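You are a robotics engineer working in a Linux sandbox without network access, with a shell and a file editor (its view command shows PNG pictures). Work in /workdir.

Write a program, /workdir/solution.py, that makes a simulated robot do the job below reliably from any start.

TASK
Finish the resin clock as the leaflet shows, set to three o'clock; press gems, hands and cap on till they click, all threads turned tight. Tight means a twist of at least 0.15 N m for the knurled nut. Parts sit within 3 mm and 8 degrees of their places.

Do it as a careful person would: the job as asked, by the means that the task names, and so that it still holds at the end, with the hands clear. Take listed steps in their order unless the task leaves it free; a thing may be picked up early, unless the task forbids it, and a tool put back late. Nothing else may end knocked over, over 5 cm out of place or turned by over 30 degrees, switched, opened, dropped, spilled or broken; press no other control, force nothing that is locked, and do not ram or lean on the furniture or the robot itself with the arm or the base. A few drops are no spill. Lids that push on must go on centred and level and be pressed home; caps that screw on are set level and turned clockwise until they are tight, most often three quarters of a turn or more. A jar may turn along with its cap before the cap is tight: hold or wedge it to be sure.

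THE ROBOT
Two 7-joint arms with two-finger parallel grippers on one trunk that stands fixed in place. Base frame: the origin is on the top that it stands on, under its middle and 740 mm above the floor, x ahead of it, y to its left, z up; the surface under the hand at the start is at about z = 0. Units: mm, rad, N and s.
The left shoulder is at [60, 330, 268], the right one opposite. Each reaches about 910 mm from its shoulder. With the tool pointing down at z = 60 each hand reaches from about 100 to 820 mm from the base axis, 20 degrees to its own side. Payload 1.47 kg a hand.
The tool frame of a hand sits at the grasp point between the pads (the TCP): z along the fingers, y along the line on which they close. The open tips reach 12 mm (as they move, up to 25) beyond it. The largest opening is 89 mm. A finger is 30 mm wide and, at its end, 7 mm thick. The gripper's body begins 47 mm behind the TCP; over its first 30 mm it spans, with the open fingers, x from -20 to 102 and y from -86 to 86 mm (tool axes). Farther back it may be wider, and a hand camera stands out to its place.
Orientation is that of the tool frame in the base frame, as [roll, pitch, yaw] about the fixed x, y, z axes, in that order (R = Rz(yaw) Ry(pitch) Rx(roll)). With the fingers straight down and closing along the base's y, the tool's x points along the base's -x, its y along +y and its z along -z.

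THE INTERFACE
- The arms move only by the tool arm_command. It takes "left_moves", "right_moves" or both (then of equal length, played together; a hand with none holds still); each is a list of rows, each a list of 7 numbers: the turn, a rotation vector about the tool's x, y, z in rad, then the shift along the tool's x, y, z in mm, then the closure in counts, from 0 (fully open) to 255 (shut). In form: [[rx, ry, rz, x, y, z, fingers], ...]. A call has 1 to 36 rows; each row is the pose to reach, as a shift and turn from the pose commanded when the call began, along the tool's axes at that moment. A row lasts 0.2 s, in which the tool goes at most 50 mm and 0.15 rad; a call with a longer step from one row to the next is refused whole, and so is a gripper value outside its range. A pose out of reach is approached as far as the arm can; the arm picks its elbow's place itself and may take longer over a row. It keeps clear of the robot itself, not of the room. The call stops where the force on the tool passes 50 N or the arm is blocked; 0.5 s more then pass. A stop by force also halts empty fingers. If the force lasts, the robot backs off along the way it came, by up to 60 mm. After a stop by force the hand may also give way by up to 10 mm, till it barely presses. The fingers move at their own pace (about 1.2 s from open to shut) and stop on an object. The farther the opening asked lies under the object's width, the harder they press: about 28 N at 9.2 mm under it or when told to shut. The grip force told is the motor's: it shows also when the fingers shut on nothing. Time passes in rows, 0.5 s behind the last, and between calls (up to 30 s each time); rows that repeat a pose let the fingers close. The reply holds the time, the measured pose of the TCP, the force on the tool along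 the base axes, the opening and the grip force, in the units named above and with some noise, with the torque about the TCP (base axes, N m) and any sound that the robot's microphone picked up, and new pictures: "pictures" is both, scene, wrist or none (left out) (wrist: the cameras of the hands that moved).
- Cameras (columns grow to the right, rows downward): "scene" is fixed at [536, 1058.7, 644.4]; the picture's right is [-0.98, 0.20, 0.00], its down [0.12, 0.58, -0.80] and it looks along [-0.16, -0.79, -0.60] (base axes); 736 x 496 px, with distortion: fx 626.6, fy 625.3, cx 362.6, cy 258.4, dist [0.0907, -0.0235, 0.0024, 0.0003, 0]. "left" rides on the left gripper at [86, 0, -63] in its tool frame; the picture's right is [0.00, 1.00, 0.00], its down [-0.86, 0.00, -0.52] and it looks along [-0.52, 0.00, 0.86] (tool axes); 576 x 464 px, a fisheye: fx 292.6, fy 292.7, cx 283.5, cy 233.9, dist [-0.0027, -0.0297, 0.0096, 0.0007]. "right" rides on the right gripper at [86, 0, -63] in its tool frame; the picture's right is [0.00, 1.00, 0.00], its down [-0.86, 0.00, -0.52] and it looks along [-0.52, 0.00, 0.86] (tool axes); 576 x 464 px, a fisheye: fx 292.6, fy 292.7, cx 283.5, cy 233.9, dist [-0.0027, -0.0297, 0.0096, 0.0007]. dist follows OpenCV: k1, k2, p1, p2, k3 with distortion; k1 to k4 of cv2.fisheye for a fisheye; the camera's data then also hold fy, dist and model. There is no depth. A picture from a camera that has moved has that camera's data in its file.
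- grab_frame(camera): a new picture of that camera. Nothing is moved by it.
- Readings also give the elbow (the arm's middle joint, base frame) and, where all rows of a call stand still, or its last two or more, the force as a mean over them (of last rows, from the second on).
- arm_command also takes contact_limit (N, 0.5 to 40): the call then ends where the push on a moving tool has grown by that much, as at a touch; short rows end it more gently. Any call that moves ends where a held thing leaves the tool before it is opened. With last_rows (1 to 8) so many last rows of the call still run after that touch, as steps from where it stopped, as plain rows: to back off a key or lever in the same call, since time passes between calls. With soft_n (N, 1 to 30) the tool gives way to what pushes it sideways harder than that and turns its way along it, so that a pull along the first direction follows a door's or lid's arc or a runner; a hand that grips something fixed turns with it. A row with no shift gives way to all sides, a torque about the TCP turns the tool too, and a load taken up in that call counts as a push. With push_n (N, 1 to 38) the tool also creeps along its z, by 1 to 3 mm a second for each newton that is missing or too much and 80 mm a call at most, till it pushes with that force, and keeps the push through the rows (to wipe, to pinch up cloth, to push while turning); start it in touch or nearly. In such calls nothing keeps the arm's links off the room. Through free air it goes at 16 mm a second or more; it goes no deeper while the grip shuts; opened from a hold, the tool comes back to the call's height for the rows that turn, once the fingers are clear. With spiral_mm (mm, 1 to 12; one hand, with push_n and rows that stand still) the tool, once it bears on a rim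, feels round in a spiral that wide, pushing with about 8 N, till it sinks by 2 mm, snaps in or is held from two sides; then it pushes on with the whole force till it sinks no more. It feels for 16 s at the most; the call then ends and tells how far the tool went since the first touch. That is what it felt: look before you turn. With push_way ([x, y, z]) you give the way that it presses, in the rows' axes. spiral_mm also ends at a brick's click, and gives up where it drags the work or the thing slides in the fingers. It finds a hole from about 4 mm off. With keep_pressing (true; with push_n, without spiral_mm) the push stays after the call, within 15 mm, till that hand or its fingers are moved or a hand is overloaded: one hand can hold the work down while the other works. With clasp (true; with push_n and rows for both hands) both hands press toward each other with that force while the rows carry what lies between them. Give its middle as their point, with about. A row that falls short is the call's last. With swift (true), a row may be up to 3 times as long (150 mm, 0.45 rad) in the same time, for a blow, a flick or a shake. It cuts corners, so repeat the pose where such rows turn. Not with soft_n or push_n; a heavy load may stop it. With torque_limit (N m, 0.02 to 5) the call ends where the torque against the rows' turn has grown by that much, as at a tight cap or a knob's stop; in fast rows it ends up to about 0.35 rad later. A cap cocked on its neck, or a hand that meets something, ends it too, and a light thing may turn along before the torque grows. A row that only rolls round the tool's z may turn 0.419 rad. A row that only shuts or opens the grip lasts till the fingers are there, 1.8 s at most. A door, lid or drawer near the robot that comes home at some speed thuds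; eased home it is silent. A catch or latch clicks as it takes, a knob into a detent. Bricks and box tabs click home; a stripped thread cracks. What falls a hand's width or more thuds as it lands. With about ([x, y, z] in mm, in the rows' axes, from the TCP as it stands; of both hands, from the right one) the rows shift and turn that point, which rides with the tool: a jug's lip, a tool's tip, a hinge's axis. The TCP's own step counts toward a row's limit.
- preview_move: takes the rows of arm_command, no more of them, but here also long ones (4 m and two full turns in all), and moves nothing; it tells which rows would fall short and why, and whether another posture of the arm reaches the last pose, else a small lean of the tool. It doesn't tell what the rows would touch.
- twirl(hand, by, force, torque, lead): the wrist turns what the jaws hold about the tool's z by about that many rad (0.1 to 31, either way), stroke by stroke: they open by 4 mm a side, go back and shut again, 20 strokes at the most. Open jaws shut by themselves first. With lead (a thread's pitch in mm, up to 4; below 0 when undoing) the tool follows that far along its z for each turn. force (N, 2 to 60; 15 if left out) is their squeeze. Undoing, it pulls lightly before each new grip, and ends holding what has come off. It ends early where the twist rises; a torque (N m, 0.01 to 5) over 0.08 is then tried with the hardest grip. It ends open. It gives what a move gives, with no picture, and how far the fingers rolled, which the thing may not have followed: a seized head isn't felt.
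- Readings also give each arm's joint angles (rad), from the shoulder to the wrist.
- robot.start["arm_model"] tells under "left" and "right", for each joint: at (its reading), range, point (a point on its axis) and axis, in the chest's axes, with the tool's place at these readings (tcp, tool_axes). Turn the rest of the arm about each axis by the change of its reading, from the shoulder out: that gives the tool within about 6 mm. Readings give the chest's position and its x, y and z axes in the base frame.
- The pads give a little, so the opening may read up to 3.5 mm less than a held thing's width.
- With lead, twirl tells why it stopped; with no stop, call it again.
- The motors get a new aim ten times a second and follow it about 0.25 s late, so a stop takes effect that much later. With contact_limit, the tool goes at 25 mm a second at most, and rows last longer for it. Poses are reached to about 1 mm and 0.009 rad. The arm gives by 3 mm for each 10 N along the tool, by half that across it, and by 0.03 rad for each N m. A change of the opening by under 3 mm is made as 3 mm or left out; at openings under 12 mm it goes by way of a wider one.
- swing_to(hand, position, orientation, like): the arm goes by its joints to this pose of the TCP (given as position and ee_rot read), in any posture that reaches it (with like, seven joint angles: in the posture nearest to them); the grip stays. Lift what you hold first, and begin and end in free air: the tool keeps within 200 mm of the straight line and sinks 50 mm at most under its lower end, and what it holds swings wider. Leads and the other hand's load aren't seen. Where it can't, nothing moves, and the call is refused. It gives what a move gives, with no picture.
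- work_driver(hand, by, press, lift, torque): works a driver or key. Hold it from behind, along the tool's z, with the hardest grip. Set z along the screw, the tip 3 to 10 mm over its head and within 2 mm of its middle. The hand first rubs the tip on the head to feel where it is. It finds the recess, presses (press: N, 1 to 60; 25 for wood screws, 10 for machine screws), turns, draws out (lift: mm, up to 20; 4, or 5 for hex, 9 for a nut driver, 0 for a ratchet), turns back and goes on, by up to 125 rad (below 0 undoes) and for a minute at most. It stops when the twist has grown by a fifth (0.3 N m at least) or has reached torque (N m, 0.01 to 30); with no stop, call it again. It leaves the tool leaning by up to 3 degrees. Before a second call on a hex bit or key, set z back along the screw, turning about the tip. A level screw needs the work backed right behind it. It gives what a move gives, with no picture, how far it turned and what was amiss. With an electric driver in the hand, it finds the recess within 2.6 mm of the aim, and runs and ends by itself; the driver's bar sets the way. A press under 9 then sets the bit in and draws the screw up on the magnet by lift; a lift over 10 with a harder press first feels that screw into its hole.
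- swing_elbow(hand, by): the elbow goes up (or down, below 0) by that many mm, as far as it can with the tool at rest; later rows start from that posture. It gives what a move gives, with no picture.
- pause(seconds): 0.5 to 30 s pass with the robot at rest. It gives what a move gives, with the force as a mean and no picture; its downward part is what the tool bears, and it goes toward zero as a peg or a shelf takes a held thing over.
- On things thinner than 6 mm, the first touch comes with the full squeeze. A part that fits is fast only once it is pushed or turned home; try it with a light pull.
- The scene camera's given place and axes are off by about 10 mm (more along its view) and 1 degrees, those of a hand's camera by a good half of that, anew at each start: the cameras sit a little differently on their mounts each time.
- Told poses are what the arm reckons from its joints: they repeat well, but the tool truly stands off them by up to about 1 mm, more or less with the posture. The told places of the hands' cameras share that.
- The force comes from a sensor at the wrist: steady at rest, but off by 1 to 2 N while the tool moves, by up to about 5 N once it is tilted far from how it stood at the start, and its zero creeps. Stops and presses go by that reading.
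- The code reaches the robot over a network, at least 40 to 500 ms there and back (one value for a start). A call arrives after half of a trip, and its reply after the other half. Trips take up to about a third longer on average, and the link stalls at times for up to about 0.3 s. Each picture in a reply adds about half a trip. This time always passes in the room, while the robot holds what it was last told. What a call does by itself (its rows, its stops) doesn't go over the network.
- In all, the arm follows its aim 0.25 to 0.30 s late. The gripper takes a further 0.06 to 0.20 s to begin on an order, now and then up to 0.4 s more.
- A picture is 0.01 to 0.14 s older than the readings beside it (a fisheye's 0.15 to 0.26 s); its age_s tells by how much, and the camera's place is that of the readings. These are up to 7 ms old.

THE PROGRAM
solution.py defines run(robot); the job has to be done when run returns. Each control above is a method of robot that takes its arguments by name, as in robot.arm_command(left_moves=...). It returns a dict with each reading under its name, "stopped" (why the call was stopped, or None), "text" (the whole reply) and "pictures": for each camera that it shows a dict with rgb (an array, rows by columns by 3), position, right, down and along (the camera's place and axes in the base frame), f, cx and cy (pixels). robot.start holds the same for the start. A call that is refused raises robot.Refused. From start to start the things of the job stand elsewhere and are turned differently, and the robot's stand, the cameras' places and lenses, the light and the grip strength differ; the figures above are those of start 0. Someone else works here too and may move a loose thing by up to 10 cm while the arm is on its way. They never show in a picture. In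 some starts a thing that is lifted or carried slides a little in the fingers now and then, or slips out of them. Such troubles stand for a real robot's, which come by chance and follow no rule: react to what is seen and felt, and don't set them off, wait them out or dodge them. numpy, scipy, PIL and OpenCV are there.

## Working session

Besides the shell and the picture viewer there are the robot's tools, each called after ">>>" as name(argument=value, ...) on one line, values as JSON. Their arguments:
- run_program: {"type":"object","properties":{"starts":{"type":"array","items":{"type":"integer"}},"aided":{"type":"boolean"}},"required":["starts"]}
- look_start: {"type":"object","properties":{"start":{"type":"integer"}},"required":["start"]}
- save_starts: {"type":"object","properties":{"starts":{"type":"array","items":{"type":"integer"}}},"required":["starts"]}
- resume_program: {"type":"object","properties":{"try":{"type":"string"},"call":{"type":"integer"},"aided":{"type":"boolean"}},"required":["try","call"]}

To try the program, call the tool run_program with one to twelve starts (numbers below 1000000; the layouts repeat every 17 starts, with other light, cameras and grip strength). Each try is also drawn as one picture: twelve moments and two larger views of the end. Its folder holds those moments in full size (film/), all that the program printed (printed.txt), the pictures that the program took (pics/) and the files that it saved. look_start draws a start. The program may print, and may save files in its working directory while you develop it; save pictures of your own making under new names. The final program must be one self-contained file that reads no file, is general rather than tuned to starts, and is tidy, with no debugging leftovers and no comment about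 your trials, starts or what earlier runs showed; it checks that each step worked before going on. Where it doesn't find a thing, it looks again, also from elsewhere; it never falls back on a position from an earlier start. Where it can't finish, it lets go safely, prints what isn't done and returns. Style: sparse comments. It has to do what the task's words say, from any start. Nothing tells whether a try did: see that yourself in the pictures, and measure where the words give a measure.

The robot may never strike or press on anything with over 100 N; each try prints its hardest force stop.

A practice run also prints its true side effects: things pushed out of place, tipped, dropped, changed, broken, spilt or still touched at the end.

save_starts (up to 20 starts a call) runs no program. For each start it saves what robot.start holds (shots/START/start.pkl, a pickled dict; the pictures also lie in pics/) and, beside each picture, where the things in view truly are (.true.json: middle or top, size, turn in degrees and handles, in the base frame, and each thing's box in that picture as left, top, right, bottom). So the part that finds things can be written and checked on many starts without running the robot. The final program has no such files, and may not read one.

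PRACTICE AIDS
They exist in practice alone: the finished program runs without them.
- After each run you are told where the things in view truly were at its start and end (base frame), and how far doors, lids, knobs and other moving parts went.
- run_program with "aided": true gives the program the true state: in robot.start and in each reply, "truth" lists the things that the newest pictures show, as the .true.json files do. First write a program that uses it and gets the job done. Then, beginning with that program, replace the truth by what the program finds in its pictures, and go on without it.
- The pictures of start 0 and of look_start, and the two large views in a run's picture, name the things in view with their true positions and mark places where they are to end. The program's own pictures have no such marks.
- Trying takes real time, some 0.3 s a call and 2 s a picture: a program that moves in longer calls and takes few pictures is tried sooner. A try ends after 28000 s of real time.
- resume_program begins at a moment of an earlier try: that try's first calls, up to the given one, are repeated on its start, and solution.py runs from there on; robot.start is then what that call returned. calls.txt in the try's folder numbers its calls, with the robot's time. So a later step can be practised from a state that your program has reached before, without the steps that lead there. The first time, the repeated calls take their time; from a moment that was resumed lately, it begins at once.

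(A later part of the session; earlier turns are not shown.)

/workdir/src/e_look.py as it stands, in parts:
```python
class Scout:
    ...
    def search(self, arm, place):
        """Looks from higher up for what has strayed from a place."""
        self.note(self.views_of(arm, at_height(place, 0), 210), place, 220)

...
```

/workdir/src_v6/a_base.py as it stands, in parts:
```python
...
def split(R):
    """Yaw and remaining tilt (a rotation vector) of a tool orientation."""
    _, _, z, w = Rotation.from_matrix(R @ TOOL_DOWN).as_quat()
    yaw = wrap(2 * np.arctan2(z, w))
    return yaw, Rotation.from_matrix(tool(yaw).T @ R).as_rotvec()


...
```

>>> run_program(starts=[610,612,614,616], aided=true)

```text
start 610: the program ran to its end; ended at 3677 s after 2165 calls; force stops 0; side effects: none; picture: runs/060_start610/film.png
truly, at the start (base frame, mm): pink rosette middle [141.0, -152.0, 4.0], turned -44.0 degrees; red gem middle [516.0, 78.0, 11.0], turned 143.0 degrees; red gem middle [676.0, 274.0, 11.0], turned 92.0 degrees; black gem middle [359.0, 335.0, 11.0], turned 16.0 degrees; orange gem middle [542.0, 187.0, 11.0], turned -165.0 degrees; orange gem middle [196.0, 250.0, 11.0], turned 54.0 degrees; black gem middle [595.0, 196.0, 11.0], turned -51.0 degrees; green gem middle [292.0, 361.0, 11.0], turned -42.0 degrees; green gem middle [758.0, 330.0, 11.0], turned 175.0 degrees; black gem middle [720.0, 224.0, 11.0], turned 1.0 degrees; purple gem middle [613.0, 428.0, 11.0], turned -1.0 degrees; purple gem middle [643.0, 318.0, 11.0], turned 6.0 degrees; black gem middle [242.0, 404.0, 11.0], turned 136.0 degrees; knurled nut middle [239.0, -89.0, 5.0], turned 97.0 degrees; hour hand middle [173.0, -69.0, 5.0], turned -101.0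 degrees; minute hand middle [92.0, 100.0, 5.0], turned 5.0 degrees
truly, at the end (base frame, mm): 
st if self.go(arm, *poses[i])), None)
  File "solution.py", line 985, in <genexpr>
    return next((i for i in best if self.go(arm, *poses[i])), None)
                                    ~~~~~~~^^^^^^^^^^^^^^^^
  File "solution.py", line 970, in go
    if path and arm.follow(path):
                ~~~~~~~~~~^^^^^^
  File "solution.py", line 335, in follow
    self.command(self.rows(poses[:count]), **options)
    ~~~~~~~~~~~~^^^^^^^^^^^^^^^^^^^^^^^^^^^^^^^^^^^^^
  File "solution.py", line 326, in command
    reply = self.rig.call('arm_command', **{f'{self.side}_moves': rows},
                          pictures='wrist' if look else 'none', **options)
  File "solution.py", line 1696, in _logged
    if _S['n'] > 2200 or _time.time() - _S['t0'] > 5000: raise RuntimeError('watchdog')
                                                         ^^^^^^^^^^^^^^^^^^^^^^^^^^^^^^
RuntimeError: watchdog

events search recover search recover search recover set_down search recover set_down search recover topple- drag- search drag+ search recover drag- drag- drag- drag- drag- survey survey survey drag- drag- survey search set_down search recover search drag+ search drag+ search drag+ search drag+ topple+ search survey topple+ survey search drag+ search drag+ survey search recover search drag+ search drag+ search recover search search take- set_down set_down search recover search recover set_down search recover search search search search search search survey search search search search calls 1267 5000s

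start 612: the program ran to its end; ended at 3536 s after 1572 calls; force stops 0; side effects: none; picture: runs/060_start612/film.png
truly, at the start (base frame, mm): pink rosette middle [119.0, 124.0, 4.0], turned 130.0 degrees; red gem middle [254.0, 310.0, 11.0], turned 5.0 degrees; red gem middle [739.0, 336.0, 11.0], turned 1.0 degrees; black gem middle [750.0, 211.0, 11.0], turned 57.0 degrees; orange gem middle [741.0, 281.0, 11.0], turned -9.0 degrees; orange gem middle [455.0, 501.0, 11.0], turned -150.0 degrees; black gem middle [651.0, 558.0, 11.0], turned -73.0 degrees; green gem middle [479.0, 343.0, 9.0], turned -178.0 degrees; green gem middle [684.0, 194.0, 11.0], turned -11.0 degrees; black gem middle [398.0, 429.0, 11.0], turned 122.0 degrees; purple gem middle [604.0, 160.0, 11.0], turned 66.0 degrees; purple gem middle [626.0, 209.0, 11.0], turned -168.0 degrees; black gem middle [548.0, 110.0, 11.0], turned -149.0 degrees; knurled nut middle [356.0, -21.0, 5.0], turned -36.0 degrees; hour hand middle [199.0, 129.0, 5.0], turned 134.0 degrees; minute hand middle [189.0, -88.0, 5.0], turned -3.0 degrees
truly, at the end (base frame, mm): 
TALLY | ros 1 (z18t180) 1 (z18t180) 1 (z12t159) 2 | hou 1 (z5t0) 2 (z5t0) 12SSS (z5t0) 3 | min 1 (z5t0) 5 (z5t0) 4D (z5t0) 8S | nut 1 (z5t0) 3D (z5t0) 1 | cap 1 (z0t?) 1
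events search recover search recover search recover set_down set_down search recover lay_flat+ set_down swing+ search recover drag- drag- drag- drag- drag- drag- drag- drag- survey drag- drag- drag- survey swing+ survey topple+ search recover set_down lay_flat+ set_down set_down search recover swing+ set_down swing+ search recover set_down topple+ search search recover search drag+ search take- set_down search recover drag- drag- search drag- drag- drag- drag- drag- drag- drag- drag- survey set_down set_down search recover search drag+ set_down search recover set_down search recover set_down calls 1236 4396s

start 614: the program ran to its end; ended at 3945 s after 1666 calls; force stops 0; side effects: none; picture: runs/060_start614/film.png
truly, at the start (base frame, mm): pink rosette middle [118.0, -183.0, 4.0], turned 52.0 degrees; red gem middle [465.0, -105.0, 11.0], turned 35.0 degrees; red gem middle [482.0, -29.0, 11.0], turned 106.0 degrees; black gem middle [504.0, 54.0, 11.0], turned 112.0 degrees; orange gem middle [199.0, -264.0, 11.0], turned -66.0 degrees; orange gem middle [366.0, -126.0, 11.0], turned 134.0 degrees; black gem middle [464.0, -39.0, 11.0], turned -133.0 degrees; green gem middle [534.0, -49.0, 11.0], turned 174.0 degrees; green gem middle [231.0, -33.0, 11.0], turned -83.0 degrees; black gem middle [402.0, 167.0, 11.0], turned -146.0 degrees; purple gem middle [197.0, -176.0, 11.0], turned 4.0 degrees; purple gem middle [145.0, -90.0, 11.0], turned -35.0 degrees; black gem middle [179.0, 6.0, 11.0], turned -26.0 degrees; knurled nut middle [173.0, -338.0, 5.0], turned -24.0 degrees; hour hand middle [360.0, -481.0, 5.0], turned -87.0 degrees; minute hand middle [446.0, -572.0, 5.0], turned -93.0 degrees
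truly, at the end (base frame, mm): pink rosette middle [220.0, -796.0, 4.0], turned 172.0 degrees; red gem middle [465.0, -105.0, 11.0], turned 35.0 degrees; red gem middle [482.0, -29.0, 11.0], turned 106.0 degrees; black gem middle [504.0, 54.0, 11.0], turned 112.0 degrees; orange gem middle [199.0, -264.0, 11.0], turned -66.0 degrees; orange gem middle [291.0, -134.0, 8.0], turned -11.0 degrees; black gem middle [464.0, -39.0, 11.0], turned -133.0 degrees; green gem middle [534.0, -49.0, 11.0], turned 174.0 degrees; green gem middle [231.0, -33.0, 11.0], turned -83.0 degrees; black gem middle [402.0, 167.0, 11.0], turned -146.0 degrees; purple gem middle [197.0, -176.0, 11.0], turned 4.0 degrees; purple gem middle [145.0, -90.0, 11.0], turned -35.0 degrees; black gem middle [179.0, 6.0, 11.0], turned -26.0 degrees; knurled nut middle [527.0, -159.0, 12.0], turned 35.0 degrees; hour hand middle [372.0, -747.0, 5.0], turned -61.0 degrees; minute hand middle [510.0, -245.0, 5.0], turned 1.0 degrees
ne 1239, in take
    if arm.move(tip - 16 * R[:, 2], R, step=10, contact_limit=8):
       ~~~~~~~~^^^^^^^^^^^^^^^^^^^^^^^^^^^^^^^^^^^^^^^^^^^^^^^^^
  File "solution.py", line 346, in move
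    return self.follow(self.route([(tip, R)], step), **options)
           ~~~~~~~~~~~^^^^^^^^^^^^^^^^^^^^^^^^^^^^^^^^^^^^^^^^^
  File "solution.py", line 335, in follow
    self.command(self.rows(poses[:count]), **options)
    ~~~~~~~~~~~~^^^^^^^^^^^^^^^^^^^^^^^^^^^^^^^^^^^^^
  File "solution.py", line 326, in command
    reply = self.rig.call('arm_command', **{f'{self.side}_moves': rows},
                          pictures='wrist' if look else 'none', **options)
  File "solution.py", line 1696, in _logged
    if _S['n'] > 2200 or _time.time() - _S['t0'] > 5000: raise RuntimeError('watchdog')
                                                         ^^^^^^^^^^^^^^^^^^^^^^^^^^^^^^
RuntimeError: watchdog

events search recover set_down search take- search recover set_down search recover search recover search drag+ search drag+ search drag+ set_down search recover search take- search take- search drag+ search drag+ set_down lay_flat+ set_down survey search recover search take- search take- search recover set_down search recover search recover search drag+ search search search search search survey survey search drag+ search search search survey search drag- search drag+ set_down take- search recover search recover survey survey search recover search take- search calls 1296 5001s

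start 616: the program ran to its end; ended at 3780 s after 1579 calls; force stops 0; side effects: none; picture: runs/060_start616/film.png
truly, at the start (base frame, mm): pink rosette middle [557.0, -257.0, 4.0], turned 118.0 degrees; red gem middle [84.0, -31.0, 11.0], turned -152.0 degrees; red gem middle [257.0, 90.0, 11.0], turned -46.0 degrees; black gem middle [453.0, 7.0, 11.0], turned -26.0 degrees; orange gem middle [299.0, -10.0, 9.0], turned 45.0 degrees; black gem middle [280.0, 126.0, 11.0], turned 99.0 degrees; green gem middle [138.0, -109.0, 11.0], turned -140.0 degrees; black gem middle [238.0, -258.0, 11.0], turned -140.0 degrees; purple gem middle [59.0, -78.0, 11.0], turned -143.0 degrees; purple gem middle [41.0, 134.0, 11.0], turned 32.0 degrees; black gem middle [336.0, 57.0, 11.0], turned 1.0 degrees; knurled nut middle [549.0, -336.0, 5.0], turned 21.0 degrees; hour hand middle [644.0, -261.0, 5.0], turned 134.0 degrees; minute hand middle [569.0, -161.0, 5.0], turned -45.0 degrees; spindle cap middle [567.0, -424.0, 7.0], turned -87.0 degrees; leaflet middle [542.0, 107.0, 133.0], turned -46.0 degrees
truly, at the end (base frame, mm): 
n _st
    _straighten(self, arm)
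    ~~~~~~~~~~~^^^^^^^^^^^
  File "solution.py", line 1012, in straighten
    self.go(arm, at_height(arm.shoulder + 380 * heading(out), 240), tool(out + np.pi + twist))
    ~~~~~~~^^^^^^^^^^^^^^^^^^^^^^^^^^^^^^^^^^^^^^^^^^^^^^^^^^^^^^^^^^^^^^^^^^^^^^^^^^^^^^^^^^^
  File "solution.py", line 970, in go
    if path and arm.follow(path):
                ~~~~~~~~~~^^^^^^
  File "solution.py", line 342, in follow
    self.raise_elbow(100)
    ~~~~~~~~~~~~~~~~^^^^^
  File "solution.py", line 284, in raise_elbow
    self.rig.call('swing_elbow', hand=self.side, by=200)
    ~~~~~~~~~~~~~^^^^^^^^^^^^^^^^^^^^^^^^^^^^^^^^^^^^^^^
  File "solution.py", line 1696, in _logged
    if _S['n'] > 2200 or _time.time() - _S['t0'] > 5000: raise RuntimeError('watchdog')
                                                         ^^^^^^^^^^^^^^^^^^^^^^^^^^^^^^
RuntimeError: watchdog

events swing+ search search recover search recover search recover search recover set_down swing+ set_down search recover search recover search take- search take- take- search recover swing+ set_down search recover topple+ search take- topple+ topple+ topple+ topple+ survey survey search swing+ survey search search survey search search recover topple+ search recover set_down swing- swing+ lay_flat+ set_down search recover search search search search survey swing+ survey search search search swing+ survey search swing+ survey calls 1196 5001s
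```

```bash
cd /workdir; cat > rounds.py <<'E'
import sys, glob, re
for f in sorted(glob.glob(f'runs/{int(sys.argv[1]):03d}_*/log.txt')):
    print(f.split('/')[1]); cur = None
    for i, l in enumerate(open(f), 1):
        s = l.strip()
        if s.startswith('=== ROUND'): print(f'\n  L{i}', s[10:], end=': ')
        elif s.startswith('after'): print('\n     drop ->', s[s.index('(['):][:90], end='')
        elif s.startswith('< examine'):
            m = re.search(r'<(\w+)[^\[]*\[.*tilt (\S+) fl (\d+) m (\S+)', s[9:])
            print(f'{m[1][:3]}/t{m[2]}/f{m[3]}/{m[4][1:]}' if m else 'none', end=' ')
        elif s.startswith(('< drag', '< topple', '< take ')): print(s.split()[1][:2].upper() + '+-'[s.split()[2] != 'True'], end=' ')
        elif s.startswith('> survey'): print('SV', end=' ')
    print()
E
python3 rounds.py 60 | cut -c1-420
```

```text
060_start610
SV 
  L95 rosette 0: ros/t0/f0/.93 TA+ 
     drop -> ([376.0, -62.0, 4.0], 16.0, 0) [109.4 149.3   4. ]
  L134 rosette 1: ros/t0/f0/.88 TA+ 
     drop -> ([189.0, 26.0, 4.0], -142.0, 180) [178.9 -45.3   4. ]
  L172 rosette 2: ros/t0/f0/.95 TA+ 
     drop -> ([207.0, -33.0, 4.0], 7.0, 0) [208.1   9.1   4. ]
  L209 rosette 3: ros/t0/f0/.94 TA+ 
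  L240 hour hand at 3 0: hou/t0/f0/.92 TA+ 
     drop -> ([536.0, 146.0, 15.0], 44.0, 20) [-150.9  116.    15. ]
  L276 hour hand at 3 1: hou/t18/f0/.74 TA+ hou/t0/f0/.88 TA+ 
     drop -> ([382.0, 312.0, 8.0], -162.0, 90) [-159.9 -110.3    8. ]
  L342 hour hand at 3 2: hou/t171/f0/.67 hou/t90+/f0/.67 TO- DR- DR+ hou/t0/f0/.89 TA+ 
     drop -> ([532.0, 114.0, 2.0], 63.0, 171) [-125.4  135.7    2. ]
  L439 hour hand at 3 3: bla/t45/f0/.88 hou/t171/f0/.74 hou/t171/f0/.71 DR- DR- hou/t0/f0/.59 DR- hou/t171/f0/.74 DR- hou/t0/f0/.59 DR- SV min/t0/f0/.66 SV min/t174/f0/.57 SV hou/t0/f0/.57 DR- hou/t0/f0/.61 DR- SV none hou/t171/f0/.80 TA+ 
  L1415 minute hand at 12 0: min/t0/f0/.89 TA+ 
     drop -> ([388.0, 282.0, 5.0], 42.0, 0) [-142.9  -84.8    5. ]
  L1451 minute hand at 12 1: min/t0/f0/.81 DR+ min/t0/f0/.86 min/t0/f0/.88 DR+ min/t0/f0/.83 min/t0/f0/.85 DR+ min/t0/f0/.57 min/t0/f0/.78 DR+ min/t90-/f0/.75 TO+ none SV min/t90-/f0/.75 TO+ hou/t220/f0/.50 SV min/t0/f0/.69 min/t0/f0/.80 DR+ min/t0/f0/.57 min/t0/f0/.78 DR+ SV min/t0/f0/.69 TA+ 
     drop -> ([491.0, 182.0, 5.0], -119.0, 0) [-144.7   58.7    5. ]
  L2083 minute hand at 12 2: min/t0/f0/.84 DR+ min/t0/f0/.83 min/t0/f0/.86 DR+ min/t0/f0/.62 TA+ 
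     drop -> ([499.0, 56.0, 5.0], 117.0, 0) [-61.  153.3   5. ]
  L2226 minute hand at 12 3: none min/t0/f0/.88 TA- min/t0/f0/.87 TA+ min/t0/f0/.84 TA+ 
  L2337 nut 0: nut/t0/f0/.70 TA+ 
     drop -> ([295.0, -105.0, 5.0], -4.0, 180) [197.  122.3   5. ]
  L2374 nut 1: nut/t0/f0/.77 TA+ 
     drop -> ([474.0, 137.0, 25.0], 172.0, 180) [-100.8   78.4   25. ]
  L2415 nut 2: nut/t0/f20/.68 TA+ 
  L2446 cap 0: cap/t0/f0/.72 TA+ 
     drop -> ([142.0, 56.0, 7.0], 49.0, 0) [190.8 -99.7   7. ]
  L2484 cap 1: none none none none none none SV none none none none SV 
060_start612
SV 
  L101 rosette 0: ros/t0/f0/.94 TA+ 
     drop -> ([577.0, 292.0, 18.0], -46.0, 180) [-184.5   41.9   18. ]
  L136 rosette 1: ros/t0/f15/.90 TA+ 
     drop -> ([551.0, 296.0, 18.0], 125.0, 180) [-168.9   20.7   18. ]
  L171 rosette 2: ros/t0/f15/.91 TA+ 
     drop -> ([543.0, 274.0, 12.0], -32.0, 159) [-147.7   30.6   12. ]
  L206 rosette 3: ros/t18/f0/.81 TA+ ros/t0/f0/.94 TA+ 
  L264 hour hand at 3 0: hou/t0/f0/.90 TA+ 
     drop -> ([199.0, 129.0, 5.0], 134.0, 0) [ 198.2 -109.7    5. ]
  L300 hour hand at 3 1: hou/t171/f0/.82 TA+ hou/t0/f0/.87 TA+ 
     drop -> ([199.0, 129.0, 5.0], 134.0, 0) [ 198.2 -109.7    5. ]
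  L387 hour hand at 3 2: hou/t0/f0/.58 hou/t0/f0/.61 DR- DR- hou/t0/f0/.61 hou/t0/f0/.59 DR- DR- hou/t0/f0/.58 hou/t0/f0/.59 DR- DR- hou/t0/f0/.63 hou/t0/f0/.58 DR- DR- SV min/t0/f0/.44 hou/t0/f0/.49 DR- hou/t0/f0/.57 hou/t0/f0/.70 DR- DR- min/t0/f0/.63 SV SV hou/t90+/f0/.85 TO+ hou/t0/f0/.88 TA+ 
     drop -> ([199.0, 129.0, 5.0], 134.0, 0) [ 198.2 -109.7    5. ]
  L1077 hour hand at 3 3: hou/t171/f0/.80 TA+ hou/t171/f0/.89 TA+ hou/t0/f0/.89 TA+ 
  L1174 minute hand at 12 0: min/t0/f0/.88 TA+ 
     drop -> ([189.0, -88.0, 5.0], -3.0, 0) [358.6  36.8   5. ]
  L1217 minute hand at 12 1: min/t195/f0/.83 TA+ min/t174/f0/.82 TA+ min/t90-/f0/.60 TO+ none min/t0/f0/.88 TA+ 
     drop -> ([189.0, -88.0, 5.0], -3.0, 0) [358.6  36.8   5. ]
  L1366 minute hand at 12 2: min/t0/f0/.79 DR+ min/t0/f0/.85 TA- min/t0/f0/.85 TA+ min/t0/f0/.90 TA+ 
     drop -> ([189.0, -88.0, 5.0], -3.0, 0) [358.6  36.8   5. ]
  L1501 minute hand at 12 3: min/t0/f0/.84 min/t0/f0/.82 DR- DR- none min/t0/f0/.85 min/t0/f0/.84 DR- DR- min/t0/f0/.85 min/t0/f0/.84 DR- DR- min/t0/f0/.55 min/t0/f0/.87 DR- DR- min/t0/f0/.83 min/t0/f0/.84 DR- DR- SV min/t0/f0/.85 min/t0/f0/.87 TA+ min/t0/f0/.87 TA+ 
  L1826 nut 0: nut/t0/f0/.65 TA+ 
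     drop -> ([356.0, -21.0, 5.0], -36.0, 0) [193.  107.3   5. ]
  L1861 nut 1: nut/t35/f0/.78 DR+ nut/t90/f0/.71 TA+ nut/t0/f0/.74 TA+ 
     drop -> ([356.0, -21.0, 5.0], -36.0, 0) [193.  107.3   5. ]
  L1969 nut 2: nut/t0/f0/.69 TA+ 
  L2003 cap 0: cap/t0/f0/.69 TA+ 
     drop -> ([0, 0, 0], 0, '?') [ 430.2 -159.     0. ]
  L2040 cap 1: cap/t0/f0/.62 TA+ 
060_start614
SV 
  L101 rosette 0: ros/t0/f0/.93 TA+ ros/t0/f0/.92 TA- ros/t0/f0/.91 TA+ 
     drop -> ([410.0, -123.0, 11.0], 79.0, 158) [-147.1   50.3   11. ]
  L202 rosette 1: ros/t18/f0/.83 TA+ ros/t0/f0/.93 TA+ 
     drop -> ([372.0, -301.0, 36.0], -63.0, 180) [30.9 12.3 36. ]
  L270 rosette 2: ros/t0/f32/.86 TA+ 
     drop -> ([261.0, -121.0, 11.0], 59.0, 20) [-149.1  -98.7   11. ]
  L305 rosette 3: ros/t18/f0/.89 ros/t18/f0/.84 DR+ ros/t18/f0/.85 ros/t18/f0/.78 DR+ ros/t0/f0/.90 ros/t0/f0/.90 DR+ ros/t0/f0/.91 TA+ 
  L479 hour hand at 3 0: hou/t0/f0/.89 TA+ 
     drop -> ([361.0, -423.0, 2.0], -140.0, 171) [152.9   1.3   2. ]
  L512 hour hand at 3 1: hou/t171/f0/.57 TA- hou/t171/f0/.73 TA- hou/t171/f0/.77 DR+ hou/t171/f0/.83 DR+ hou/t171/f0/.79 TA+ hou/t171/f0/.80 TA+ SV hou/t0/f0/.89 TA+ 
     drop -> ([367.0, 111.0, 12.0], 105.0, 14) [-381.1    7.3   12. ]
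  L808 hour hand at 3 2: hou/t18/f0/.70 TA- hou/t0/f0/.81 TA- hou/t0/f0/.79 TA+ 
     drop -> ([360.0, 151.0, 5.0], 94.0, 0) [-421.1    0.3    5. ]
  L903 hour hand at 3 3: hou/t0/f0/.84 TA+ 
  L938 minute hand at 12 0: min/t0/f0/.86 TA+ 
     drop -> ([380.0, -438.0, 5.0], -148.0, 0) [167.9  20.3   5. ]
  L972 minute hand at 12 1: min/t0/f0/.74 TA+ 
     drop -> ([511.0, -275.0, 5.0], 1.0, 0) [  4.9 151.3   5. ]
  L1011 minute hand at 12 2: min/t0/f0/.43 DR+ none none none none none SV SV min/t0/f0/.80 DR+ none none none SV none min/t0/f0/.78 min/t0/f0/.74 DR- DR+ 
  L1601 nut 0: nut/t0/f0/.79 TA+ nut/t0/f0/.74 TA- nut/t0/f0/.77 TA+ 
     drop -> ([527.0, -159.0, 12.0], 35.0, 56) [-111.1  167.3   12. ]
  L1703 nut 1: SV SV 
  L1855 cap 0: cap/t0/f0/.68 TA+ 
     drop -> ([0, 0, 0], 0, '?') [-270.1 -359.7    0. ]
  L1896 cap 1: cap/t90/f0/.63 TA- none cap/t90/f0/.65 
060_start616
SV 
  L100 rosette 0: none ros/t0/f0/.93 TA+ 
     drop -> ([142.0, 129.0, 48.0], 108.0, 0) [-360.8   31.4   48. ]
  L152 rosette 1: ros/t0/f0/.86 TA+ 
     drop -> ([354.0, 25.0, 48.0], 36.0, 180) [-137.4  107.8   48. ]
  L191 rosette 2: ros/t0/f0/.89 TA+ 
     drop -> ([234.0, -83.0, 11.0], 157.0, 159) [-145.8  -53.4   11. ]
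  L227 rosette 3: ros/t18/f0/.79 TA+ ros/t0/f0/.94 TA+ 
  L301 hour hand at 3 0: hou/t0/f0/.89 TA+ 
     drop -> ([644.0, -261.0, 5.0], 134.0, 0) [269.9 110.8   5. ]
  L337 hour hand at 3 1: hou/t0/f15/.82 TA+ 
     drop -> ([644.0, -261.0, 5.0], 134.0, 0) [269.9 110.8   5. ]
  L371 hour hand at 3 2: hou/t171/f0/.83 TA- hou/t171/f0/.78 TA- hou/t171/f0/.80 TA- hou/t171/f0/.85 TA+ hou/t0/f0/.80 TA+ 
     drop -> ([644.0, -261.0, 5.0], 134.0, 0) [269.9 110.8   5. ]
  L549 hour hand at 3 3: hou/t90-/f0/.68 TO+ hou/t171/f0/.64 TA- hou/t90-/f0/.69 TO+ hou/t90-/f0/.77 TO+ hou/t90-/f0/.66 TO+ hou/t90-/f0/.57 TO+ SV min/t174/f0/.50 SV none SV none none SV hou/t171/f0/.57 min/t174/f0/.55 none 
  L1044 minute hand at 12 0: min/t0/f0/.87 TA+ 
     drop -> ([569.0, -161.0, 5.0], -45.0, 0) [146.2 128.5   5. ]
  L1080 minute hand at 12 1: min/t90+/f0/.68 TO+ hou/t171/f0/.53 min/t0/f0/.88 TA+ 
     drop -> ([569.0, -161.0, 5.0], -45.0, 0) [146.2 128.5   5. ]
  L1145 minute hand at 12 2: min/t174/f0/.82 TA+ min/t174/f0/.76 TA+ min/t0/f0/.87 TA+ 
     drop -> ([569.0, -161.0, 5.0], -45.0, 0) [146.2 128.5   5. ]
  L1268 minute hand at 12 3: none hou/t152/f0/.44 none none none bla/t0/f0/.94 SV SV min/t0/f0/.56 none none none bla/t0/f0/.94 SV none SV SV 
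```

```bash
cd /workdir; sed -n '2484,2560p' runs/060_start610/log.txt | grep -v "^ *\. \|^ *!" | cut -c1-170 | head -30; echo ......; sed -n '439,470p' runs/060_start610/log.txt | grep -v "^ *\. " | cut -c1-190 | head -22;  echo ......; sed -n '1501,1560p' runs/060_start612/log.txt | grep -v "^ *\. " | cut -c1-190 | head -24
```

```text
=== ROUND cap 1
> fetch #1105 cap <cap [485.3 205.9   6. ] yaw 0 tilt 0 fl 0 m 0.63 s 121 mg 220> 0
  > examine #1107 l <cap [485.3 205.9   6. ] yaw 0 tilt 0 fl 0 m 0.63 s 121 mg 220> 
  < examine None [4346s]
  > search #1110 l [485.3 205.9   6. ]
  < search None [4375s]
< fetch None [4375s]
> fetch #1115 cap <cap [485.3 206.3   6. ] yaw 0 tilt 0 fl 0 m 0.62 s 120 mg 253> 1
  > examine #1117 l <cap [485.3 206.3   6. ] yaw 0 tilt 0 fl 0 m 0.62 s 120 mg 253> 
  < examine None [4394s]
  > search #1120 l [485.3 206.3   6. ]
  < search None [4410s]
< fetch None [4410s]
> fetch #1125 cap <cap [485.6 206.    6. ] yaw 0 tilt 0 fl 0 m 0.63 s 130 mg 262> 2
  > examine #1127 l <cap [485.6 206.    6. ] yaw 0 tilt 0 fl 0 m 0.63 s 130 mg 262> 
  < examine None [4432s]
  > search #1130 l [485.6 206.    6. ]
  < search None [4452s]
< fetch None [4452s]
> fetch #1135 cap <cap [485.3 206.4   6. ] yaw 0 tilt 0 fl 0 m 0.59 s 111 mg 242> 3
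  > examine #1137 l <cap [485.3 206.4   6. ] yaw 0 tilt 0 fl 0 m 0.59 s 111 mg 242> 
  < examine None [4476s]
  > search #1140 l [485.3 206.4   6. ]
  < search None [4517s]
< fetch None [4517s]
> fetch #1145 cap <cap [485.3 206.4   6. ] yaw 0 tilt 0 fl 0 m 0.60 s 116 mg 251> 4
  > examine #1147 l <cap [485.3 206.4   6. ] yaw 0 tilt 0 fl 0 m 0.60 s 116 mg 251> 
  < examine None [4545s]
  > search #1150 l [485.3 206.4   6. ]
......
=== ROUND hour hand at 3 3
> fetch #278 hour hand at 3 <hour hand [404.5 318.3   8. ] yaw 108 tilt 90+ fl 0 m 0.67 s 539 mg 250> 0
  > examine #280 l <hour hand [404.5 318.3   8. ] yaw 108 tilt 90+ fl 0 m 0.67 s 539 mg 250> 
  < examine <black gem [349.5 329.   11. ] yaw 196 tilt 45 fl 0 m 0.88 s 347 mg 74> [777s]
     truth [('black gem', [350.0, 330.0, 9.0], 1.0, 45)]
< fetch None [777s]
> fetch #283 hour hand at 3 <hour hand [521.1  94.    4.5] yaw 63 tilt 0 fl 0 m 0.63 s 732 mg 346> 1
  > examine #287 l <hour hand [521.1  94.    4.5] yaw 63 tilt 0 fl 0 m 0.63 s 732 mg 346> 
  < examine <hour hand [521.1  94.    5.8] yaw 242 tilt 171 fl 0 m 0.74 s 843 mg 126> [799s]
     truth [('hour hand', [532.0, 114.0, 2.0], 63.0, 171)]
  > choose #290 l  1
  < choose None [799s]
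  > choose #290 l  1
  < choose None [799s]
  > examine #295 r <hour hand [521.1  94.    5.8] yaw 242 tilt 171 fl 0 m 0.74 s 843 mg 126> 
......
=== ROUND minute hand at 12 3
> fetch #886 minute hand at 12 <minute hand [545.4 111.9   4.5] yaw 230 tilt 0 fl 0 m 0.83 s 721 mg 471> 0
  > examine #888 l <minute hand [545.4 111.9   4.5] yaw 230 tilt 0 fl 0 m 0.83 s 721 mg 471> 
  < examine <minute hand [545.4 111.9   4.5] yaw 230 tilt 0 fl 0 m 0.84 s 776 mg 355> [2955s]
     truth [('black gem', [548.0, 110.0, 11.0], -149.0, 0)]
  > choose #892 l  0
  < choose None [2955s]
  > examine #897 r <minute hand [545.4 111.9   4.5] yaw 230 tilt 0 fl 0 m 0.84 s 776 mg 355> 
  < examine <minute hand [545.7 111.3   4.5] yaw 230 tilt 0 fl 0 m 0.82 s 736 mg 351> [3002s]
     truth [('black gem', [548.0, 110.0, 11.0], -149.0, 0)]
  > choose #901 r  0
  < choose None [3002s]
  > drag #901 r <minute hand [545.7 111.3   4.5] yaw 230 tilt 0 fl 0 m 0.82 s 736 mg 351> 0
  < drag False [3002s]
  > drag #904 l <minute hand [545.7 111.3   4.5] yaw 230 tilt 0 fl 0 m 0.82 s 736 mg 351> 0
  < drag False [3025s]
< fetch None [3025s]
> fetch #904 minute hand at 12 <minute hand [457.1 346.1   4.5] yaw 93 tilt 0 fl 0 m 0.79 s 834 mg 129> 1
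  > examine #907 l <minute hand [457.1 346.1   4.5] yaw 93 tilt 0 fl 0 m 0.79 s 834 mg 129> 
  < examine None [3039s]
  > search #910 l [457.1 346.1   4.5]
  < search None [3058s]
< fetch None [3058s]
> fetch #915 minute hand at 12 <minute hand [545.7 111.3   4.5] yaw 230 tilt 0 fl 0 m 0.82 s 736 mg 351> 2
```

```bash
cd /workdir; ls; wc -l src/* src_v6/*; diff -r src src_v6 | head -400
```

```text
__pycache__
ba.py
build.py
cam.py
capv.py
capv2.py
capv3.py
capv4.py
capv5.py
collect.py
colours.pkl
data.py
debug_tail.py
dev.py
devrun.py
dials.pkl
ed.py
exp.py
exp_align.py
exp_drop.py
exp_drop2.py
exp_edge.py
exp_flip.py
exp_hands.py
exp_sw.py
handcases.pkl
hands.py
lg.py
mont.py
mp.py
near.py
off.py
old_base.py
pics
replay.py
rounds.py
runs
shots
slips.py
solution.py
solution_v6.py
src
src_v1
src_v2
src_v3
src_v4
src_v5
src_v6
start0
t1.py
t10.py
t11.py
t12.py
t13.py
t14.py
t15.py
t16.py
t17.py
t18.py
t19.py
t2.py
t20.py
t21.py
t22.py
t23.py
t24.py
t25.py
t3.py
t4.py
t5.py
t6.py
t7.py
t8.py
t9.py
truth.pkl
v
x13.npy
   383 src/a_base.py
    96 src/b_dial.py
   236 src/c_parts.py
   241 src/d_room.py
   185 src/e_look.py
   223 src/f_hand.py
   294 src/g_job.py
   383 src_v6/a_base.py
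    96 src_v6/b_dial.py
   235 src_v6/c_parts.py
   226 src_v6/d_room.py
   183 src_v6/e_look.py
   196 src_v6/f_hand.py
   287 src_v6/g_job.py
  3264 total
diff -r src/c_parts.py src_v6/c_parts.py
45c45
<     """A sort of part: convex pieces around an upright axis, and the tilts at which it can lie free or propped up."""
---
>     """A sort of part: convex pieces around an upright axis, and the tilts at which it can come to rest."""
47c47
<     def __init__(self, name, colour, pieces, width, middle, depth, tilts=(0,), props=(), yaws=(0,), blade=(), squat=False):
---
>     def __init__(self, name, colour, pieces, width, middle, depth, tilts=(0,), yaws=(0,), blade=(), squat=False):
54d53
<         self.props = [(tilt, 0.0) for tilt in np.radians(props)]
62c61
<         return self.yaws if self.bladed or np.sin(tilt) < 0.01 else around(8)
---
>         return self.yaws if len(self.yaws) > 1 or np.sin(tilt) < 0.01 else around(8)
71,72c70,71
<     pieces, props = [lathe((8, 0), (8, 9)), slab(1.5, *outline)], (-40, -20, 18, 152, 195, 220)
<     return Kind(name, 'black', pieces, 16, 4.5, 2.0, (0, overturned), props, around(36), outline)
---
>     pieces = [lathe((8, 0), (8, 9)), slab(1.5, *outline)]
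>     return Kind(name, 'black', pieces, 16, 4.5, 2.0, (0, overturned), around(36), outline)
77,79c76,78
< PETALS = [slab(8, (0, 0), (16, 6.6), (21.5, 2), (22.5, 0)) @ turn(UP * angle) for angle in around(8)]
< ROSETTE = Kind('rosette', 'pink', PETALS, 43, 4, 2.5, props=(18, 35, 55, 80), yaws=around(32)[:4])
< NUT = Kind('nut', 'brass', [lathe((12, 0), (12, 9), sides=16)], 24, 4.5, 1.2, (0, 90), (35, 60), squat=True)
---
> PETAL = slab(8, (0, 0), (16, 6.6), (21.5, 2), (22.5, 0))
> ROSETTE = Kind('rosette', 'pink', [PETAL @ turn(UP * angle) for angle in around(8)], 43, 4, 2.5, yaws=around(32)[:4])
> NUT = Kind('nut', 'brass', [lathe((12, 0), (12, 9), sides=16)], 24, 4.5, 1.2, (0, 90), squat=True)
104,107d102
<     @property
<     def propped(self):
<         return any(np.isclose(np.sin(self.tilt), np.sin(tilt)) for tilt, _ in self.kind.props)
< 
216,217c211,212
< def identify(views, place, options, floors, rough=False):
<     """The part that best explains what the views show near a place; options maps kinds to the ways they may lie."""
---
> def identify(views, place, kinds, floors, upright=False):
>     """The part of one of the kinds (all of a colour) that best explains what the views show near a place."""
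219c214
<     for kind, rests in options.items():
---
>     for kind in kinds:
221c216
<         for (tilt, spin), floor in itertools.product(rests, floors):
---
>         for (tilt, spin), floor in itertools.product(kind.rests[:1 if upright and kind is not NUT else None], floors):
228c223
<             part.score = part.score * (np.clip(part.match, 0.1, 0.6) / 0.6 if rough else 1) + 6 * (tilt == 0)
---
>             part.score = part.score * (np.clip(part.match, 0.1, 0.6) / 0.6 if upright else 1) + 6 * (tilt == 0)
236a232,235
> 
> 
> def alike(colour):
>     return [kind for kind in KINDS if kind.colour == colour]
diff -r src/d_room.py src_v6/d_room.py
95,109d94
<     def rests(self, kind, place):
<         """The ways in which a part may lie at a place; near a step it may be propped up."""
<         ring = place + (kind.length + 5) * np.array([heading(angle) for angle in around(24)])
<         return kind.rests + (kind.props if self.floor(ring).any() else [])
< 
<     def recognise(self, views, place, colour):
<         """The part of a colour near a place, taken as upright unless it clearly lies otherwise."""
<         kinds, floors = [kind for kind in KINDS if kind.colour == colour], self.floors(place)
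<         part = identify(views, place, {kind: kind.rests[:2 if kind is NUT else 1] for kind in kinds}, floors, rough=True)
<         if 0.2 < part.match < 0.6 and part.score > 20:
<             other = identify(views, place, {kind: self.rests(kind, place) for kind in kinds}, floors, rough=True)
<             if other.match > max(0.65, part.match + 0.1):
<                 return other
<         return part
< 
111c96
<         """The loose parts that the views show within a square."""
---
>         """The loose parts that the views show within a square, taken as upright."""
133c118
<                 fits.append((self.recognise(best, place, colour), place, best))
---
>                 fits.append((identify(best, place, alike(colour), self.floors(place), upright=True), place, best))
139c124
<                 part = self.recognise(rest, place, part.kind.colour)
---
>                 part = identify(rest, place, alike(part.kind.colour), self.floors(place), upright=True)
diff -r src/e_look.py src_v6/e_look.py
159,161c159
<         options = {part.kind: self.room.rests(part.kind, part.middle)}
<         floors = set().union(*(self.room.floors(sphere) for sphere in part.spheres()[[0, -1], :3]))
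<         return identify(self.room.without_neighbours(views, part), part.middle, options, floors)
---
>         return identify(self.room.without_neighbours(views, part), part.middle, [part.kind], self.room.floors(part.middle))
diff -r src/f_hand.py src_v6/f_hand.py
12c12
<         self.depth = min(part.kind.depth + 5 * (not part.kind.bladed and part.propped), before / np.cos(lean))
---
>         self.depth = min(part.kind.depth, before / np.cos(lean))
25,26c25,26
<         if part.kind is ROSETTE and part.tilt == 0:
<             if abs(across) > 4 or abs(wrap(angle, np.pi / 4)) > 0.01:
---
>         if part.kind is ROSETTE:
>             if across or abs(wrap(angle, np.pi / 4)) > 0.01:
94d93
<             self.failures.append((arm, grip))
193,218d191
< 
<     def drag(self, arm, part, variety):
<         """Draws a part to where there's more room for a grip, with the fingertips pressed lightly on it."""
<         spheres, ways = part.spheres(), np.array([30 * heading(angle) for angle in around(16)])
<         track = spheres[:, :3] + np.linspace(0, 1, 5)[:, None, None, None] * ways[:, None]
<         room = self.room.distance(arm, track, part) - spheres[:, 3]
<         merit = np.minimum(room[-1, :, 0], 25) + 3 * np.minimum(room - np.minimum(room[0], 0), 0).min((0, 2))
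<         merit -= 15 * (self.room.floor(track[-1, :, 0]) != part.floor) + 99 * ~self.room.on_table(track[-1, :, 0], 20)
<         top = part.middle + min(part.kind.middle, 8) * UP
<         poses = [(top, tool(yaw)) for _ in ways for yaw in around(12)]
<         ends = [(top + way, tool(yaw)) for way in ways for yaw in around(12)]
<         arm.opening = SHUT
<         fingers, rest = np.minimum(self.room.clearance(arm, poses, SHUT, part), self.room.clearance(arm, ends, SHUT, part))
<         rest = np.minimum(rest, self.room.access(arm, poses, SHUT, part))
<         scores = merit.repeat(12) + 3 * np.minimum(fingers, 3) + variety * self.rig.chance.random(len(poses))
<         i = self.go_best(arm, hovering(poses), np.where((fingers > -2) & (rest > 3), scores, -np.inf))
<         if i is None:
<             return False
<         R = poses[i][1]
<         arm.move(top + 16 * UP, R, step=10, contact_limit=4)
<         arm.settle(at_height(top, arm.tip[2]), R)
<         self.touch(arm, at_height(top, part.floor + 3), R)
<         arm.move(arm.tip + ends[i][0] - top, R, step=2, push_n=4)
<         arm.move(arm.tip + 30 * UP, R, step=8)
<         self.search(arm, part.middle)
<         return True
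diff -r src/g_job.py src_v6/g_job.py
45d44
<         goal, stuck = step.part(self.room.dial).middle, []
49c48
<             self.use(arm, part.middle, goal)
---
>             self.use(arm, part.middle, step.part(self.room.dial).middle)
58d56
<             stuck.append(arm)
63,64c61
<             turnable = part.tilt and not part.propped and attempt % 5 < 4
<             grip = (turnable and self.choose(arm, turning_grips(part), attempt)
---
>             grip = (part.tilt and attempt % 5 < 4 and self.choose(arm, turning_grips(part), attempt)
69,72d65
<             for arm in stuck[::-1]:
<                 self.use(arm, part.middle, goal)
<                 if self.drag(arm, part, attempt):
<                     break
```

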